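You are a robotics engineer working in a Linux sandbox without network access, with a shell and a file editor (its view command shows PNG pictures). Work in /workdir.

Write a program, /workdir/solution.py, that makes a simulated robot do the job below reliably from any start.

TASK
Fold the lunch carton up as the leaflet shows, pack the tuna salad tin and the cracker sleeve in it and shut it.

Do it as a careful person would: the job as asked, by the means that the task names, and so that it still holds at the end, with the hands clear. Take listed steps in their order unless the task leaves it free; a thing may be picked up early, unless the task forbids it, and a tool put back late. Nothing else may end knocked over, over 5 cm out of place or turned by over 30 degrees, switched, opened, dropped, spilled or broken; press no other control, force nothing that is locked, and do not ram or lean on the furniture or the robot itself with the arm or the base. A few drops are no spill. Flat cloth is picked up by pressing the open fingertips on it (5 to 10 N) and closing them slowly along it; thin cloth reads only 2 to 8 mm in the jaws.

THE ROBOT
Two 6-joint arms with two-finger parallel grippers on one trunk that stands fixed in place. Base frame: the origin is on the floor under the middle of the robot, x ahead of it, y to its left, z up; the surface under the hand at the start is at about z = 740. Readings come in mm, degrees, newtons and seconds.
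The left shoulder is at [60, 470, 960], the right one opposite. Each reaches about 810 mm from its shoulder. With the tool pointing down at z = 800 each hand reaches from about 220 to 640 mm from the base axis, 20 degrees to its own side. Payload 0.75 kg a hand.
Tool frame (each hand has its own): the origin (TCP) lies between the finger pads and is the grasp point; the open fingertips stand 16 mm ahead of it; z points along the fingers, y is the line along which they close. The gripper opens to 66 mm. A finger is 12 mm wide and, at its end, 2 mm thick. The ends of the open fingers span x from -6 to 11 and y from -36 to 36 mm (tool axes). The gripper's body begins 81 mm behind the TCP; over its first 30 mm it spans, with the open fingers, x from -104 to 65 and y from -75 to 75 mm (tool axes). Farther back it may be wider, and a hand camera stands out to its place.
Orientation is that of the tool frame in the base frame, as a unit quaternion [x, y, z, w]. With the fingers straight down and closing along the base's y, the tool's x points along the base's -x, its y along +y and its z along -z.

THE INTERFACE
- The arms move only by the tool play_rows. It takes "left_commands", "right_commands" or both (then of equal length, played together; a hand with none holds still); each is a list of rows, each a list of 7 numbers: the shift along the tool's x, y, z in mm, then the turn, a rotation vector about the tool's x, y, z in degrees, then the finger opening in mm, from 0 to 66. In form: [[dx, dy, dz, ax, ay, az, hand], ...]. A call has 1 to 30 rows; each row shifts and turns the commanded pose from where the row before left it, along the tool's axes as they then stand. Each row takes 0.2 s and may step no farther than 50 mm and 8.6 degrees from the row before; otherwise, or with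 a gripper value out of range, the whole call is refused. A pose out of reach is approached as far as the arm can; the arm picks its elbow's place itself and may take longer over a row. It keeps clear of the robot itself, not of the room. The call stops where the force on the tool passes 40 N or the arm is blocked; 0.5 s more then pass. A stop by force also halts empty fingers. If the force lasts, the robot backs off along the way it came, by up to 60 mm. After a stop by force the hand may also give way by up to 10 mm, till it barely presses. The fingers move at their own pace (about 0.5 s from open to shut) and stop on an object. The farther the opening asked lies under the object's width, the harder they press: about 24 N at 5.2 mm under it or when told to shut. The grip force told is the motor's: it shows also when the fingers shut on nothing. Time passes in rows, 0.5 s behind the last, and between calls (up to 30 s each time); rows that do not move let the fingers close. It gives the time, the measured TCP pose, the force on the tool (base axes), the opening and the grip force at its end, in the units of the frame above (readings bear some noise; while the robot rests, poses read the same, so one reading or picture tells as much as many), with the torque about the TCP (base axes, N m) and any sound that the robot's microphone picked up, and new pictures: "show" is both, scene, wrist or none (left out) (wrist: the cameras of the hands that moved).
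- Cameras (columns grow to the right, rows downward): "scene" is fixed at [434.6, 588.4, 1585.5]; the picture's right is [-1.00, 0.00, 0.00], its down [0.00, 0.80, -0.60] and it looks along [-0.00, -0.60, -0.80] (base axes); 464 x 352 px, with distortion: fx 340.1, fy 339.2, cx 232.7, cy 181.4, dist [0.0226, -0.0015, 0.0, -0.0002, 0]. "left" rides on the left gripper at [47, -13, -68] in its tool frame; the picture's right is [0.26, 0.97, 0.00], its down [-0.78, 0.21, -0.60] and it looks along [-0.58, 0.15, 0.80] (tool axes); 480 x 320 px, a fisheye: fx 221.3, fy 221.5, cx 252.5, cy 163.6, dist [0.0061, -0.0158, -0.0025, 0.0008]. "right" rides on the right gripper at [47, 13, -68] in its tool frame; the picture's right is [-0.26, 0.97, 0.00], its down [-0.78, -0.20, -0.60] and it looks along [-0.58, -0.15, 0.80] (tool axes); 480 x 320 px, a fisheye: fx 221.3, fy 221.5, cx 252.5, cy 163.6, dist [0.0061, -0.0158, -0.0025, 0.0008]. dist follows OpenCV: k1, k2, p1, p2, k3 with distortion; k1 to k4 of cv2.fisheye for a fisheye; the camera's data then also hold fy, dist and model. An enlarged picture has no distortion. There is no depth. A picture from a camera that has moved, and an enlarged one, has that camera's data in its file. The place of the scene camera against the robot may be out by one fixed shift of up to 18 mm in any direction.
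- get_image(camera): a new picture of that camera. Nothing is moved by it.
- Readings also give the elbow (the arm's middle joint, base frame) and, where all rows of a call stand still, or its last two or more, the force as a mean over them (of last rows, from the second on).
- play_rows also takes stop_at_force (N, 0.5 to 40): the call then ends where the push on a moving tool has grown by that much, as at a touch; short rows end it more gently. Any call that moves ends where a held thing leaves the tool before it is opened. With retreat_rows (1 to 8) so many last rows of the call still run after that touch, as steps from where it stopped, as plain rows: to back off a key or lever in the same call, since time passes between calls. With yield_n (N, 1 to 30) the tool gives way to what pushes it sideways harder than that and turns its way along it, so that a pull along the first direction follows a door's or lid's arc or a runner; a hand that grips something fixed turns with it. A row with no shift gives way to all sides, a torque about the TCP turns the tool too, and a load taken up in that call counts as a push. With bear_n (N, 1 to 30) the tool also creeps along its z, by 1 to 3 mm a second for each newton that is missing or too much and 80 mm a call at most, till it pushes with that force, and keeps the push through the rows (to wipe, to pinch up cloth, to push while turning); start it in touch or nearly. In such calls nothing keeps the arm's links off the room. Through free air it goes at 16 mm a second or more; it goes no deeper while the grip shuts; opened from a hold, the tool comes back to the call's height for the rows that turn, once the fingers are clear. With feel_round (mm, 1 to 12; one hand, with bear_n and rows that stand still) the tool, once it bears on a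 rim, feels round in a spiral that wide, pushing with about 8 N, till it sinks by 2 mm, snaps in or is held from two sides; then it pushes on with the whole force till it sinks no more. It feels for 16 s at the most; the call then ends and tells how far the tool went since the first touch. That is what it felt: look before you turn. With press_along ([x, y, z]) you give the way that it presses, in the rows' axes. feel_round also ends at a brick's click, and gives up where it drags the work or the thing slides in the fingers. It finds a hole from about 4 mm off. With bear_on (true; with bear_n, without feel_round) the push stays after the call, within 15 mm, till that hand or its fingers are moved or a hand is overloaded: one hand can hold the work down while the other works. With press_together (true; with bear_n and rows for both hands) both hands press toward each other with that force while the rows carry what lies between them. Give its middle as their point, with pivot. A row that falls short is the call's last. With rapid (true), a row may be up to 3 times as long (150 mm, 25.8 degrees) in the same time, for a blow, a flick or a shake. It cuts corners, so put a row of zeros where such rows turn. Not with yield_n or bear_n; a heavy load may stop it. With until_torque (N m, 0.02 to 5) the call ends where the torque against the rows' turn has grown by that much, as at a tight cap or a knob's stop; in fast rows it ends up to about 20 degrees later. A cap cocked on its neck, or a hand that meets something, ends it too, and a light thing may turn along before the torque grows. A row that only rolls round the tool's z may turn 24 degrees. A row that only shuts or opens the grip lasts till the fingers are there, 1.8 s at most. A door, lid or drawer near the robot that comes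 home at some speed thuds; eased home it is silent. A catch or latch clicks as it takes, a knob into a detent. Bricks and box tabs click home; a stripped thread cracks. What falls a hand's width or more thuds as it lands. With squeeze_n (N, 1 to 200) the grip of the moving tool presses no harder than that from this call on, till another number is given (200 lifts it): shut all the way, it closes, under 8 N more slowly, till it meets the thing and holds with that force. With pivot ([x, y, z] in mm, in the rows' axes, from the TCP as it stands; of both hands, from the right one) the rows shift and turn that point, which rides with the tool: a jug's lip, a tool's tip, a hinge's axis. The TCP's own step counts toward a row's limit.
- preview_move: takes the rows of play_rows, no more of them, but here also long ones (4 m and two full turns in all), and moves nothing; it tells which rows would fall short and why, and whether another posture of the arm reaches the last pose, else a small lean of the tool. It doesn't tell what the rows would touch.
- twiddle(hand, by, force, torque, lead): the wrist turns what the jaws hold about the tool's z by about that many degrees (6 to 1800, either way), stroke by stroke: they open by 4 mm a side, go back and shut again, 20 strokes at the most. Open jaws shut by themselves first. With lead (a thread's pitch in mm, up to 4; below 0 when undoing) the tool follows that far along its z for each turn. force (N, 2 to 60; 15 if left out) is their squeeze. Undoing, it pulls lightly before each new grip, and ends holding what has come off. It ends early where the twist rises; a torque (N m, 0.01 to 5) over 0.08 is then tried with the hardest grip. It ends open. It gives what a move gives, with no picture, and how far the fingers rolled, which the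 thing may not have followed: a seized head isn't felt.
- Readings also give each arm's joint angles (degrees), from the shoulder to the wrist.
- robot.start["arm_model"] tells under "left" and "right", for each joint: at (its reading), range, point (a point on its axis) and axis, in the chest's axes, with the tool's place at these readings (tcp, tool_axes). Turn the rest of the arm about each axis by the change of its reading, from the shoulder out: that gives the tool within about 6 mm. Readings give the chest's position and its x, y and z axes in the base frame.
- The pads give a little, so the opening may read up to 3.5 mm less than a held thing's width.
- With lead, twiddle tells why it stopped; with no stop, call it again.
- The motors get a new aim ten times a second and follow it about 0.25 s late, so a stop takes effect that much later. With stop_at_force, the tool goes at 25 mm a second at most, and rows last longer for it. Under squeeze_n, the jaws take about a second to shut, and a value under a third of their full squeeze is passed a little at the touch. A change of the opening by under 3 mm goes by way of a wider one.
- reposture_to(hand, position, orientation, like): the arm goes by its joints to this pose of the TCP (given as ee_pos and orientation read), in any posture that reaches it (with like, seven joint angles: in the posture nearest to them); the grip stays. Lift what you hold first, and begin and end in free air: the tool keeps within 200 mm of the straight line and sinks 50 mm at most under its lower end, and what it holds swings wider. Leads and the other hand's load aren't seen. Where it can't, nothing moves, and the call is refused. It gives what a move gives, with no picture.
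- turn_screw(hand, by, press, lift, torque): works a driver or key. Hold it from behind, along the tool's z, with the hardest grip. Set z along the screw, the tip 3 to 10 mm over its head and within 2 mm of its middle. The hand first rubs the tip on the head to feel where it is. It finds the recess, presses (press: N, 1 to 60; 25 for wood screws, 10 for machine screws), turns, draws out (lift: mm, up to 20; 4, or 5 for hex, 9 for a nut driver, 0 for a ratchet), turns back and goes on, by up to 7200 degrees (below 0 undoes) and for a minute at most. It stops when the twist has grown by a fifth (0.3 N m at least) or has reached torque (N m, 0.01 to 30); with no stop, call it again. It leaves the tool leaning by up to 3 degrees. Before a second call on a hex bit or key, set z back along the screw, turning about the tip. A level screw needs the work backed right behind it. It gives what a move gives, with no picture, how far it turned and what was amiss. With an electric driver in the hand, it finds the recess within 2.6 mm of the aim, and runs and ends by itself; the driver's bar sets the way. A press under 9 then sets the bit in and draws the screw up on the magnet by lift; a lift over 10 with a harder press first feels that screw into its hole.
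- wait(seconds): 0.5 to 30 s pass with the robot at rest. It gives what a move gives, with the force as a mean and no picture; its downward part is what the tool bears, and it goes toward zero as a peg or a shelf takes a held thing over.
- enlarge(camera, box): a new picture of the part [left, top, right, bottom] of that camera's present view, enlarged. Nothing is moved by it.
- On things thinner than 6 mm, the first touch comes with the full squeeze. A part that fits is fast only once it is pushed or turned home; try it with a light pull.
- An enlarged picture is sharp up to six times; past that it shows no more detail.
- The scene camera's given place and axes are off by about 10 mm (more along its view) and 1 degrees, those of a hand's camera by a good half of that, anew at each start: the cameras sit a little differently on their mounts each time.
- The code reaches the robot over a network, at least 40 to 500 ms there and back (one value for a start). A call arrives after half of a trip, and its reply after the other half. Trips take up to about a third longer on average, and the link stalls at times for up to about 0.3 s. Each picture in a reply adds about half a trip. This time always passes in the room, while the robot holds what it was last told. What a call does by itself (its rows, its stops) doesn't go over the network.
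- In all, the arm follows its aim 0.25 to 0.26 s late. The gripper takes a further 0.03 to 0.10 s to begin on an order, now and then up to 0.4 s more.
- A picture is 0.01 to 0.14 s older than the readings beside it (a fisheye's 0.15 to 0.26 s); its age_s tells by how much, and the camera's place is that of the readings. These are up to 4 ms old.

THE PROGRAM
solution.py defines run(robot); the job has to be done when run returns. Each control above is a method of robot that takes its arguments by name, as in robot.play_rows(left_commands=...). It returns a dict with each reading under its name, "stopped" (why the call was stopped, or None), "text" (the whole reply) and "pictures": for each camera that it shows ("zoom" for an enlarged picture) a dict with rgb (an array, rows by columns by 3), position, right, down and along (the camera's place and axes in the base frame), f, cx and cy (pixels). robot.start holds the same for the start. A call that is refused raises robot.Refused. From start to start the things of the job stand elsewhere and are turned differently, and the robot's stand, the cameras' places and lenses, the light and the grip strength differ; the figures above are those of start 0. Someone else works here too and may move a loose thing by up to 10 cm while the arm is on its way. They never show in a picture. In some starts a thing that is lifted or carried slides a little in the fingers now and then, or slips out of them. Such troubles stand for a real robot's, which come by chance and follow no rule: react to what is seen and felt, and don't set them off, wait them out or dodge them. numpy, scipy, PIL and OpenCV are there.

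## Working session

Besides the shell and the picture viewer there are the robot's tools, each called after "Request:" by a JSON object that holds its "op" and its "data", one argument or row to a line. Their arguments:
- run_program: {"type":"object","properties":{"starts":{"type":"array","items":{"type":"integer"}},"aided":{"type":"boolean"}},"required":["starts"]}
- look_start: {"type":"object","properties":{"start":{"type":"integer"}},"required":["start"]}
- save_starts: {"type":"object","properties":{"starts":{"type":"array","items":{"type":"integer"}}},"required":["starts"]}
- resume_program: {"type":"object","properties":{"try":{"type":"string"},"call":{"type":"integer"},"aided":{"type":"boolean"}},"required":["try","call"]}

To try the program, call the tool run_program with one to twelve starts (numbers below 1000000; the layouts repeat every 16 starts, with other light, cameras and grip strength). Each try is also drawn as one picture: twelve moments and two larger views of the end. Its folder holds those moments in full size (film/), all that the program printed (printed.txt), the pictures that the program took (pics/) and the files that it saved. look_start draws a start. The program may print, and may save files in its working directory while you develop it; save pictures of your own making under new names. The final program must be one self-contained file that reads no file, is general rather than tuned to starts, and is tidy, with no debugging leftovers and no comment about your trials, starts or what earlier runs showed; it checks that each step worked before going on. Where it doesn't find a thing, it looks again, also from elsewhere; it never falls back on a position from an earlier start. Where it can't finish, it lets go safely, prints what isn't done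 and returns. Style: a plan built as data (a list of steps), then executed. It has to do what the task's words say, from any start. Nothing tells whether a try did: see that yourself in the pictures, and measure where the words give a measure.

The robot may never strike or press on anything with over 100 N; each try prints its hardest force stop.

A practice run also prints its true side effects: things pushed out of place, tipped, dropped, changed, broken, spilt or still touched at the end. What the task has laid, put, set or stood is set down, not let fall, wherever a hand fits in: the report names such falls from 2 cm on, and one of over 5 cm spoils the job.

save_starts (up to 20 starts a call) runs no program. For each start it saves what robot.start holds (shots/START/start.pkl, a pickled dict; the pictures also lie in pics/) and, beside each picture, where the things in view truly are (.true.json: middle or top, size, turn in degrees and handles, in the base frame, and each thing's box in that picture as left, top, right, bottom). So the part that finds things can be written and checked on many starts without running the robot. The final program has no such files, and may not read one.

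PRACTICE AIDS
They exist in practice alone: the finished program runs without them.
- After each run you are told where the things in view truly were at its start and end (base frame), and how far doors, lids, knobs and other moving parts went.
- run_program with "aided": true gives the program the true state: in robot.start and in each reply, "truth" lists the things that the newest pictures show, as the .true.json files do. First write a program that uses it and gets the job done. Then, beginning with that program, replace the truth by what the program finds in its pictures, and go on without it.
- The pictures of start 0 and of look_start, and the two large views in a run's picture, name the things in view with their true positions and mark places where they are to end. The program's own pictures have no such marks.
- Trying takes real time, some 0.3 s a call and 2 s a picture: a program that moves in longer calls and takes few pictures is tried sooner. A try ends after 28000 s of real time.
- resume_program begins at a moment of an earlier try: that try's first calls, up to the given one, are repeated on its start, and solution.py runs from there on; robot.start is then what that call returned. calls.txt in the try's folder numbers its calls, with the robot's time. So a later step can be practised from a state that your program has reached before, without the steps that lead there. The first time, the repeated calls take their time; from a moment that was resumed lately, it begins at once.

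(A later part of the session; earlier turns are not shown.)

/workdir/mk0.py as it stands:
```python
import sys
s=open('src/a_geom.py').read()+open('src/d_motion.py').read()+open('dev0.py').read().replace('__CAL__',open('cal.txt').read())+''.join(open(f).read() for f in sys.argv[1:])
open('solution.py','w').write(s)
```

Request:
{"op": "run_program", "data": {
  "starts": [0],
  "aided": true
}}

```text
start 0: the program ran to its end; ended at 175 s after 154 calls; force stops 0; side effects: lunch carton is still touched; picture: runs/047_start0/film.png
truly, at the start (base frame, mm): lunch carton middle [382.0, -1.0, 741.0], turned -92.0 degrees; tuna salad tin middle [433.0, 342.0, 749.0], turned -69.0 degrees; lunch carton inside top [386.0, -1.0, 743.0], turned -92.0 degrees; cracker sleeve middle [360.0, -313.0, 749.0], turned -81.0 degrees; lunch carton left front ear middle [306.0, 102.0, 741.0], turned to -0.0 degrees (shut 90.0, open 0.0); lunch carton left outer wall middle [386.0, 114.0, 741.0], turned to -0.0 degrees (shut 90.0, open 0.0); lunch carton left wall top middle [387.0, 148.0, 741.0], turned to -0.0 degrees (shut 90.0, open 0.0); lunch carton left inner wall middle [388.0, 182.0, 741.0], turned to -0.0 degrees (shut 90.0, open 0.0); lunch carton right wall top middle [377.0, -151.0, 741.0], turned to -0.0 degrees (shut 90.0, open 0.0); lunch carton right front ear middle [300.0, -100.0, 741.0], turned to -0.0 degrees (shut 90.0, open 0.0); lunch carton right inner wall middle [376.0, -185.0, 741.0], turned to -0.0 degrees (shut 90.0, open 0.0); lunch carton right outer wall middle [378.0, -116.0, 741.0], turned to -0.0 degrees (shut 90.0, open 0.0); lunch carton front wall middle [302.0, 1.0, 741.0], turned to 0.0 degrees (shut 90.0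, open 0.0); lunch carton left back ear middle [464.0, 97.0, 741.0], turned to 0.0 degrees (shut 90.0, open 0.0); lunch carton right back ear middle [458.0, -105.0, 741.0], turned to 0.0 degrees (shut 90.0, open 0.0); lunch carton back wall middle [463.0, -4.0, 741.0], turned to -0.0 degrees (shut 90.0, open 0.0)
truly, at the end (base frame, mm): lunch carton middle [425.0, -13.0, 741.0], turned -103.0 degrees; tuna salad tin middle [433.0, 342.0, 749.0], turned -69.0 degrees; lunch carton inside top [429.0, -14.0, 743.0], turned -103.0 degrees; cracker sleeve middle [360.0, -313.0, 749.0], turned -81.0 degrees; lunch carton front wall middle [347.0, 5.0, 742.0], turned to 0.1 degrees (shut 90.0, open 0.0); lunch carton left front ear middle [371.0, 103.0, 742.0], turned to 0.5 degrees (shut 90.0, open 0.0); lunch carton left outer wall middle [451.0, 99.0, 742.0], turned to 0.9 degrees (shut 90.0, open 0.0); lunch carton back wall middle [504.0, -31.0, 741.0], turned to 0.0 degrees (shut 90.0, open 0.0); lunch carton left back ear middle [525.0, 68.0, 742.0], turned to 0.3 degrees (shut 90.0, open 0.0); lunch carton left wall top middle [459.0, 133.0, 742.0], turned to 0.0 degrees (shut 90.0, open 0.0); lunch carton right outer wall middle [399.0, -125.0, 742.0], turned to 0.3 degrees (shut 90.0, open 0.0); lunch carton right front ear middle [325.0, -94.0, 742.0], turned to 0.6 degrees (shut 90.0, open 0.0); lunch carton left inner wall middle [466.0, 166.0, 743.0], turned to -0.0 degrees (shut 90.0, open 0.0); lunch carton right wall top middle [391.0, -159.0, 742.0], turned to -0.2 degrees (shut 90.0, open 0.0); lunch carton lid middle [580.0, -49.0, 742.0], turned to -0.0 degrees (shut 90.0, open 0.0); lunch carton left lid wing middle [601.0, 44.0, 742.0], turned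 to 0.2 degrees (shut 90.0, open 0.0)
truly, parts that move: lunch carton left front ear turns from 90 (shut) to 0 (open) degrees: -0 at the start, -0 to 0.5 on the way, 0.5 at the end; lunch carton left outer wall turns from 90 (shut) to 0 (open) degrees: -0 at the start, -0 to 1 on the way, 0.9 at the end; lunch carton left wall top turns from 90 (shut) to 0 (open) degrees: -0 at the start, -0 to 0.1 on the way, 0 at the end; lunch carton left inner wall turns from 90 (shut) to 0 (open) degrees: -0 at the start, -0 to -0 on the way, -0 at the end; lunch carton right wall top turns from 90 (shut) to 0 (open) degrees: -0 at the start, -0.2 to -0 on the way, -0.2 at the end; lunch carton right front ear turns from 90 (shut) to 0 (open) degrees: -0 at the start, -0 to 0.6 on the way, 0.6 at the end; lunch carton right inner wall turns from 90 (shut) to 0 (open) degrees: -0 at the start, -0 to -0 on the way, -0 at the end; lunch carton right outer wall turns from 90 (shut) to 0 (open) degrees: -0 at the start, -0 to 0.7 on the way, 0.3 at the end
r hold t 11.0 at [30.4 22.   5.7] miss [0.4 0.  0.7] F [-4.6 -5.2 24. ] g 0.0
40 12 47 80 dz 2.1 [0.3 1.9 0.6] ['6.9/6.9', '13.7/0.5', '12.0/0.5', 0.0] -0.0 [385.8  -1.8]
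40 12 47 80 dz 2.4 [ 0.1  0.8 -0.2] ['7.3/6.8', '7.7/6.6', '16.8/0.5', 0.5] -0.0 [390.2  -2. ]
40 7 47 80 dz 2.8 [-0.7 -1.6 -0.1] ['8.4/8.3', '8.5/8.3', '9.7/9.8', 0.6] 0.0 [390.8  -2. ]
40 18 47 80 dz 2.2 [6.4 2.5 0.8] ['6.7/6.3', '8.0/6.9', '9.4/8.4', 1.0] 1.0 [405.7  -6. ]
40 12 25 80 dz -0.2 [4.5 1.1 0.6] ['10.9/9.8', '16.1/0.2', '16.1/0.2', 0.2] 0.2 [412.  -8.]
40 7 25 80 dz -0.2 [1.1 0.8 0.1] ['10.6/10.6', '17.2/0.0', '16.8/0.0', 0.0] 0.0 [413.7  -8.2]
40 12 40 70 dz 2.1 [-0.7  0.4  0.1] ['9.0/8.3', '9.0/8.2', '18.4/0.4', 0.4] 0.4 [418.2 -10.3]
40 12 47 86 dz 2.1 [4.6 3.3 0.8] ['10.0/9.7', '11.6/10.3', '14.4/0.1', 0.1] 0.1 [425. -13.]
```

```bash
cd /workdir; ls; wc -l src/*.py s3.py dev0.py geo.py mk0.py vis0.py
```

```text
cal.txt
cal_out.pkl
dev0.py
e.py
e_back.py
e_ears.py
e_roll.py
e_side.py
g1.py
geo.py
lastrun.sh
lib0.py
lib1.py
mk0.py
mont.py
pics
runs
s1.py
s2.py
s3.py
shots
solution.py
src
start0
t1.py
t2.py
t3.py
t4.py
t5.py
t6.py
t7.py
tools.py
v
vis0.py
   84 src/a_geom.py
  117 src/b_carton.py
  179 src/d_motion.py
  146 s3.py
   55 dev0.py
   68 geo.py
    3 mk0.py
   76 vis0.py
  728 total
```

```bash
cd /workdir; cat src/a_geom.py src/b_carton.py src/d_motion.py
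```

```text
import cv2
import numpy as np
from scipy.spatial.transform import Rotation

TABLE = 740.0
HANDS = ("left", "right")
SIGN = {"left": 1, "right": -1}
OTHER = {"left": "right", "right": "left"}
X, Y, Z = np.eye(3)


# ---------------------------------------------------------------- geometry

def turn(axis, degrees):
    """Rotation matrix about a unit axis."""
    return cv2.Rodrigues(np.asarray(axis, float) * np.radians(degrees))[0]


def rotvec(matrix):
    """Rotation vector of a matrix, in degrees."""
    return Rotation.from_matrix(matrix).as_rotvec(degrees=True)


def unit(vector):
    return vector / (np.linalg.norm(vector, axis=-1, keepdims=True) + 1e-12)


def aim(azimuth, tilt, roll=0.0):
    """Tool axes with the fingers tilted from straight down toward an azimuth."""
    return turn(Z, azimuth) @ turn(Y, 180 - tilt) @ turn(Z, roll)


# -------------------------------------------------------------- kinematics

UPPER_ARM, FOREARM, HAND = np.array([59.55, 0.0, 300.0]), 300.0, 199.7
JOINT_RANGE = np.array([[-175, 175], [-104, 70], [2, 178], [-175, 175], [-105, 126], [-175, 175]])


def shoulder(hand):
    return np.array([60.0, 470.0 * SIGN[hand], 960.0])


def forward(hand, q):
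    """TCP, tool axes, and a point and an axis for each joint."""
    base = turn(Z, q[0])
    elbow = shoulder(hand) + base @ turn(Y, q[1]) @ UPPER_ARM
    fore = base @ turn(Y, q[1] + q[2] - 90) @ turn(X, q[3])
    wrist = elbow + FOREARM * fore[:, 0]
    tool = fore @ turn(Y, q[4]) @ turn(X, q[5]) @ turn(Y, 90)
    points = np.array([shoulder(hand), shoulder(hand), elbow, wrist, wrist, wrist])
    axes = np.array([Z, base[:, 1], base[:, 1], fore[:, 0], fore[:, 1], tool[:, 2]])
    return wrist + HAND * tool[:, 2], tool, points, axes


def inverse(hand, tcp, tool, forearm_roll=0.0):
    """Joint angles with the forearm rolled nearest to the given angle, or None if out of reach."""
    d = tcp - HAND * tool[:, 2] - shoulder(hand)
    upper, far = np.linalg.norm(UPPER_ARM), np.linalg.norm(d)
    if far > upper + FOREARM - 2:
        return None
    rise = np.arcsin(d[2] / far)
    at_shoulder = np.arccos((upper ** 2 + far ** 2 - FOREARM ** 2) / (2 * upper * far))
    at_wrist = np.arccos((FOREARM ** 2 + far ** 2 - upper ** 2) / (2 * FOREARM * far))
    swing = np.degrees(np.arctan2(d[1], d[0]))
    lift = np.degrees(np.arctan2(UPPER_ARM[2], UPPER_ARM[0]) - rise - at_shoulder)
    dip = np.degrees(at_wrist - rise)
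    m = (turn(Z, swing) @ turn(Y, dip)).T @ tool @ turn(Y, -90)
    wrist = np.degrees([np.arctan2(m[1, 0], -m[2, 0]), np.arccos(np.clip(m[0, 0], -1, 1)),
                        np.arctan2(m[0, 1], m[0, 2])])
    if abs(wrist[0] - forearm_roll) > 90:
        wrist = (wrist * [1, -1, 1] + [0, 180, 0]) % 360 - 180
    return np.array([swing, lift, dip + 90 - lift, *wrist])


def joints_of(reply, hand):
    """The read joint angles, counted the same way round for both arms."""
    q = np.array(reply[hand + "_joint angles"], float)[[0, 1, 3, 4, 5, 6]]
    q[[0, 3, 5]] *= -SIGN[hand]
    return q


def pose_of(reply, hand):
    return (np.array(reply[hand + "_ee_pos"], float),
            Rotation.from_quat(reply[hand + "_orientation"]).as_matrix())


# ------------------------------------------------------------ carton model
# Carton frame: u toward the lid, v to the left, z up from the table, origin under the floor's middle.

HALF_CARD = 1.45
WALL_U, SIDE_V, EAR_V, WING_V, WALL_HEIGHT = 48.9, 83.3, 80.0, 72.0, 63.5


def carton_panels():
    """For each panel: parent, a point of its crease, the crease's axis and its flat outline."""
    def both_sides(half):
        return half + [(u, -v) for u, v in reversed(half)]

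    panels = {
        "floor": (None, (0, 0), Y, both_sides([(-48.9, 83.3), (48.9, 83.3)])),
        "front": ("floor", (-48.9, 0), Y, both_sides(
            [(-101, 3), (-105.5, 9), (-111.1, 10.5), (-111.1, 80), (-48.9, 80)])),
        "back": ("floor", (48.9, 0), -Y, both_sides([(48.9, 80), (112.4, 80)])),
        "lid": ("back", (112.4, 0), -Y, both_sides([(112.4, 72), (206.4, 72)])),
        "tuck": ("lid", (206.4, 0), -Y, both_sides(
            [(206.4, 67.5), (241, 67.4), (249.2, 65.7), (256.1, 61.1), (261, 54.3), (263.1, 46)])),
    }
    ear = [(52.3, 80), (52.5, 120), (56, 124.1), (94, 124.1), (108.4, 99), (109.8, 80)]
    for side, s in SIGN.items():
        flaps = {
            "front ear": ("front", 80, [(-u, v) for u, v in ear]),
            "back ear": ("back", 80, ear),
            "outer": ("floor", 83.3, [(-48.9, 83.3), (-49.6, 88), (-50.2, 146.4),
                                      (50.2, 146.4), (49.6, 88), (48.9, 83.3)]),
            "top": (side + " outer", 146.4, [(-46, 146.4), (-46, 153.1), (46, 153.1), (46, 146.4)]),
            "inner": (side + " top", 153.1, [(-46, 153.1), (-43.5, 212.3), (-11, 212.3), (-9, 215),
                                             (9, 215), (11, 212.3), (43.5, 212.3), (46, 153.1)]),
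            "wing": ("lid", 72, [(115, 72), (117, 84), (123.7, 97), (137, 112.1),
                                 (154.5, 125.2), (181, 125.2), (200, 72)]),
        }
        for name, (parent, crease, outline) in flaps.items():
            panels[side + " " + name] = (parent, (0, s * crease), s * X, [(u, s * v) for u, v in outline])
    return panels


PANELS = carton_panels()
NAMES = list(PANELS)
PARENT = [NAMES.index(p[0]) if p[0] else -1 for p in PANELS.values()]
CREASE_POINT = np.array([[*p[1], HALF_CARD] for p in PANELS.values()])
CREASE_AXIS = np.array([p[2] for p in PANELS.values()])


def blank_cells(flat):
    """Row and column of flat points in the half-millimetre map of the blank."""
    cell = np.clip(np.rint((np.asarray(flat)[..., :2] + [150, 250]) * 2), 0, 999).astype(np.int32)
    return cell[..., 1], cell[..., 0]


def blank_map():
    """Map of the flat blank that holds each panel's number plus one."""
    labels = np.zeros((1000, 1000), np.uint8)
    for k, panel in enumerate(PANELS.values()):
        cv2.fillPoly(labels, [np.stack(blank_cells(panel[3])[::-1], 1)], k + 1)
    return labels


def carried_by():
    """Entry [k, j] tells whether folding crease j moves panel k."""
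    table = np.eye(len(NAMES))
    for k, parent in enumerate(PARENT[1:], 1):
        table[k] += table[parent]
    return table


BLANK = blank_map()
CARRIED = carried_by()


def edge_samples():
    """Points along the panels' outlines: panel, flat place, tangent, outward normal, neighbour."""
    lines = []
    for k, panel in enumerate(PANELS.values()):
        outline = np.array(panel[3], np.float32)
        if cv2.contourArea(outline, True) < 0:
            outline = outline[::-1]
        lines += [(k, a, b, False) for a, b in zip(outline, np.roll(outline, -1, 0))]
    for s in (1, -1):
        lines += [(0, s * np.array([10.5, 74.3]), s * np.array([-10.5, 74.3]), True),
                  (0, s * np.array([-10.5, 79.1]), s * np.array([10.5, 79.1]), True)]
    samples = []
    for k, a, b, slot in lines:
        length, along = np.linalg.norm(b - a), unit(b - a)
        out = np.array([along[1], -along[0]])
        for s in np.linspace(2.5, length - 2.5, int(length / 4)) if length > 7 else ():
            point = a + s * along
            beside = -1 if slot else int(BLANK[blank_cells(point + 1.1 * out)]) - 1
            samples.append((k, [*point, HALF_CARD], [*along, 0], [*out, 0], beside))
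    return [np.array(column) for column in zip(*samples)]


EDGE_PANEL, EDGE_POINT, EDGE_ALONG, EDGE_OUT, EDGE_BESIDE = edge_samples()


def panel_frames(angles, axes=np.eye(3), origin=np.zeros(3)):
    """Rotation and shift that take each panel from the flat blank to its folded place."""
    folds = Rotation.from_rotvec(CREASE_AXIS * np.radians(angles)[:, None]).as_matrix()
    rotations, shifts = [axes], [origin]
    for k, parent in enumerate(PARENT[1:], 1):
        rotations.append(rotations[parent] @ folds[k])
        shifts.append(shifts[parent] + (rotations[parent] - rotations[k]) @ CREASE_POINT[k])
    return np.array(rotations), np.array(shifts)


def hidden_by_card(points, owners, eye, rotations, shifts):
    """Whether a panel other than its owner lies between each point and the eye."""
    start = (points[None] - shifts[:, None]) @ rotations
    ray = unit(eye - points)[None] @ rotations
    far = (HALF_CARD - start[..., 2]) / np.where(abs(ray[..., 2]) < 1e-6, 1e-6, ray[..., 2])
    panel = np.arange(len(NAMES))[:, None]
    hit = BLANK[blank_cells(start + far[..., None] * ray)] == panel + 1
    return (hit & (far > 1.0) & (panel != owners[None])).any(0)


# ------------------------------------------------------------------ motion

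FINGERTIP = np.array([2.0, 0.0, 16.0])
JOINT_LAG = np.array([0.25, 0.65, 0.41, 0.18, 0.05, 0.4])      # degrees that friction holds a joint back
JOINT_SAG = np.array([0.0, 0.17, 0.25, 0.9, 0.45, 0.0])        # degrees per N m of the arm's own weight
JOINT_STIFFNESS = np.array([1.7, 4.6, 4.1, 1.6, 1.7, 0.18])    # N m per degree
OPEN = 66.0


def sag(hand, q):
    """How far the joints droop under the arm's weight."""
    _, axes, points, joint_axes = forward(hand, q)
    torques = np.cross(joint_axes, points[3] + 47 * axes[:, 2] - points) @ (-9.3 * Z)
    torques[1] += np.cross(joint_axes[1], points[2] - points[1]) @ (-8.9 * Z)
    return JOINT_SAG * torques / 1000


class Trouble(Exception):
    """A step could not be carried out."""


class Pose:
    """Point between the fingertips, tool axes, finger opening and the force to push with."""

    def __init__(self, tip, axes, gap, push=(0, 0, 0)):
        self.tip, self.axes, self.gap, self.push = np.array(tip, float), axes, gap, np.array(push, float)

    def but(self, shift=(0, 0, 0), gap=None, push=(0, 0, 0)):
        return Pose(self.tip + shift, self.axes, self.gap if gap is None else gap, push)

    def back(self, distance, gap=None):
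        return self.but(-distance * self.axes[:, 2], gap)


class Arms:
    """Moves the fingertips to true poses, allowing for the arms' errors and their joints' lag."""

    def __init__(self, robot, model):
        self.robot, self.model, self.reply = robot, model, robot.start
        self.command, self.aimed, self.lead, self.goal, self.roll = {}, {}, {}, {}, {}
        self.gap = {hand: min(OPEN, robot.start[hand + "_finger_gap"]) for hand in HANDS}
        self.heard = ""
        for hand in HANDS:
            self.anchor(hand)

    def joints(self, hand):
        return joints_of(self.reply, hand)

    def pose(self, hand):
        tcp, axes = self.model.tool(hand, self.joints(hand))
        return Pose(tcp + axes @ FINGERTIP, axes, self.reply[hand + "_finger_gap"])

    def force(self, hand):
        return np.array(self.reply[hand + "_contact_force"], float)

    def resync(self, hand):
        q = self.joints(hand)
        self.command[hand] = forward(hand, q - sag(hand, q))[:2]
        self.aimed[hand], self.lead[hand] = q, np.zeros(6)
        self.goal[hand] = self.pose(hand).but(gap=self.gap[hand])

    def anchor(self, hand):
        """In free air: commands the present pose outright, so that later rows count from a known one."""
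        self.resync(hand)
        self.command[hand] = pose_of(self.reply, hand)
        self.reply = self.robot.reposture_to(
            hand=hand, position=list(self.reply[hand + "_ee_pos"]),
            orientation=list(self.reply[hand + "_orientation"]), like=list(self.reply[hand + "_joint angles"]))

    def joints_for(self, hand, pose, roll):
        q = self.model.joints_for(hand, pose.tip - pose.axes @ FINGERTIP, pose.axes, roll)
        return None if q is None or (q < JOINT_RANGE[:, 0]).any() or (q > JOINT_RANGE[:, 1]).any() else q

    def solve(self, hand, pose):
        roll = self.roll.get(hand, self.aimed[hand][3])
        q = self.joints_for(hand, pose, roll)
        if q is None:
            raise Trouble(f"the {hand} hand can't reach {pose.tip.round()}")
        return q

    def choose_wrist(self, hand, poses):
        """Of the wrist's two postures, sets the one for the next move that runs best through these poses."""
        options = []
        for roll in (-90, 90):
            track = [self.aimed[hand]]
            for pose in poses:
                q = self.joints_for(hand, pose, track[-1][3] if len(track) > 1 else roll)
                if q is None or len(track) > 1 and abs(q - track[-1]).max() > 180:
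                    break
                track.append(q)
            else:
                strain = np.maximum(abs(np.array(track[1:])[:, [3, 5]]) - 120, 0).max()
                options.append((abs(track[1] - track[0]).max() + 6 * strain, track[1][3]))
        if not options:
            raise Trouble(f"the {hand} hand can't work at {poses[-1].tip.round()}")
        self.roll[hand] = min(options)[1]

    def row(self, hand, q, pose):
        """The row that commands these joint angles, plus what it takes to push as the pose asks."""
        tcp, axes, points, joint_axes = forward(hand, q)
        torques = np.cross(joint_axes, tcp + axes @ FINGERTIP - points) @ pose.push / 1000
        tcp, axes = forward(hand, q + self.lead[hand] - sag(hand, q) + torques / JOINT_STIFFNESS)[:2]
        last_tcp, last_axes = self.command[hand]
        self.command[hand], self.aimed[hand] = (tcp, axes), q
        self.goal[hand], self.gap[hand] = pose, pose.gap
        return [float(x) for x in (*((tcp - last_tcp) @ last_axes), *rotvec(last_axes.T @ axes), pose.gap)]

    def row_count(self, hand, end, step):
        swing = abs(self.solve(hand, end) - self.aimed[hand]).max()
        turned = np.linalg.norm(rotvec(self.goal[hand].axes.T @ end.axes))
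        far = np.linalg.norm(end.tip - self.goal[hand].tip)
        return int(max(far / step, turned / 7, swing / 7)) + 1

    def rows_to(self, hand, end, count):
        """Rows that take the tip along a straight line while the joints turn evenly."""
        start, first, last = self.goal[hand], self.aimed[hand], self.solve(hand, end)
        rows = []
        for s in np.arange(1, count + 1) / count:
            tip, q = start.tip + s * (end.tip - start.tip), first + s * (last - first)
            for _ in range(4):
                tcp, axes = self.model.tool(hand, q)
                points, joint_axes = forward(hand, q)[2:]
                levers = np.cross(joint_axes[:3], tip - points[:3]).T
                q[:3] += np.degrees(np.linalg.solve(levers, tip - tcp - axes @ FINGERTIP))
            pose = Pose(tip, axes, end.gap, start.push + s * (end.push - start.push))
            self.lead[hand] = np.clip(self.lead[hand] + 4 * (q - self.aimed[hand]), -JOINT_LAG, JOINT_LAG)
            rows.append(self.row(hand, q, pose))
        return rows

    def play(self, rows, **options):
        """Plays rows for one hand or both; tells whether they ran to their end."""
        for first in range(0, len(next(iter(rows.values()))), 30):
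            part = {hand + "_commands": rows[hand][first:first + 30] for hand in rows}
            size = np.array(list(part.values()))
            rapid = (np.linalg.norm(size[..., :3], axis=-1).max() > 49
                     or np.linalg.norm(size[..., 3:6], axis=-1).max() > 8.5)
            self.reply = self.robot.play_rows(**part, **options, **({"rapid": True} if rapid else {}))
            self.heard += self.reply["text"]
            if self.reply["stopped"] or "out of reach" in self.reply["text"]:
                for hand in HANDS:
                    self.resync(hand)
                return False
        return True

    def move(self, paths, step=35.0, **options):
        """Moves hands through their poses, the n-th poses of both together, by step mm a row."""
        rows = {hand: [] for hand in paths}
        for n in range(max(map(len, paths.values()))):
            ends = {hand: path[min(n, len(path) - 1)] for hand, path in paths.items()}
            count = max(self.row_count(hand, end, step) for hand, end in ends.items())
            for hand, end in ends.items():
                rows[hand] += self.rows_to(hand, end, count)
                self.roll.pop(hand, None)
        if not self.play(rows, **options):
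            return False
        for hand in paths:
            if abs(self.joints(hand)[3] - self.aimed[hand][3]) > 45:
                print("BRANCH", hand, self.joints(hand), self.aimed[hand])
        return True

    def go(self, hand, *poses, **options):
        return self.move({hand: poses}, **options)

    def miss(self, hand):
        return self.pose(hand).tip - self.goal[hand].tip

    def settle(self, hand, within=1.0, tries=3):
        """Nudges a free hand on until it reads at its goal."""
        for _ in range(tries):
            if np.linalg.norm(self.miss(hand)) < within:
                break
            error = self.aimed[hand] - self.joints(hand)
            onward = np.sign(error) == np.sign(self.lead[hand])
            turning = ~onward & (abs(error) > 0.12)
            self.lead[hand] += error * onward
            self.lead[hand][turning] = (np.sign(error) * JOINT_LAG)[turning]
            self.play({hand: [self.row(hand, self.aimed[hand], self.goal[hand])]})
```

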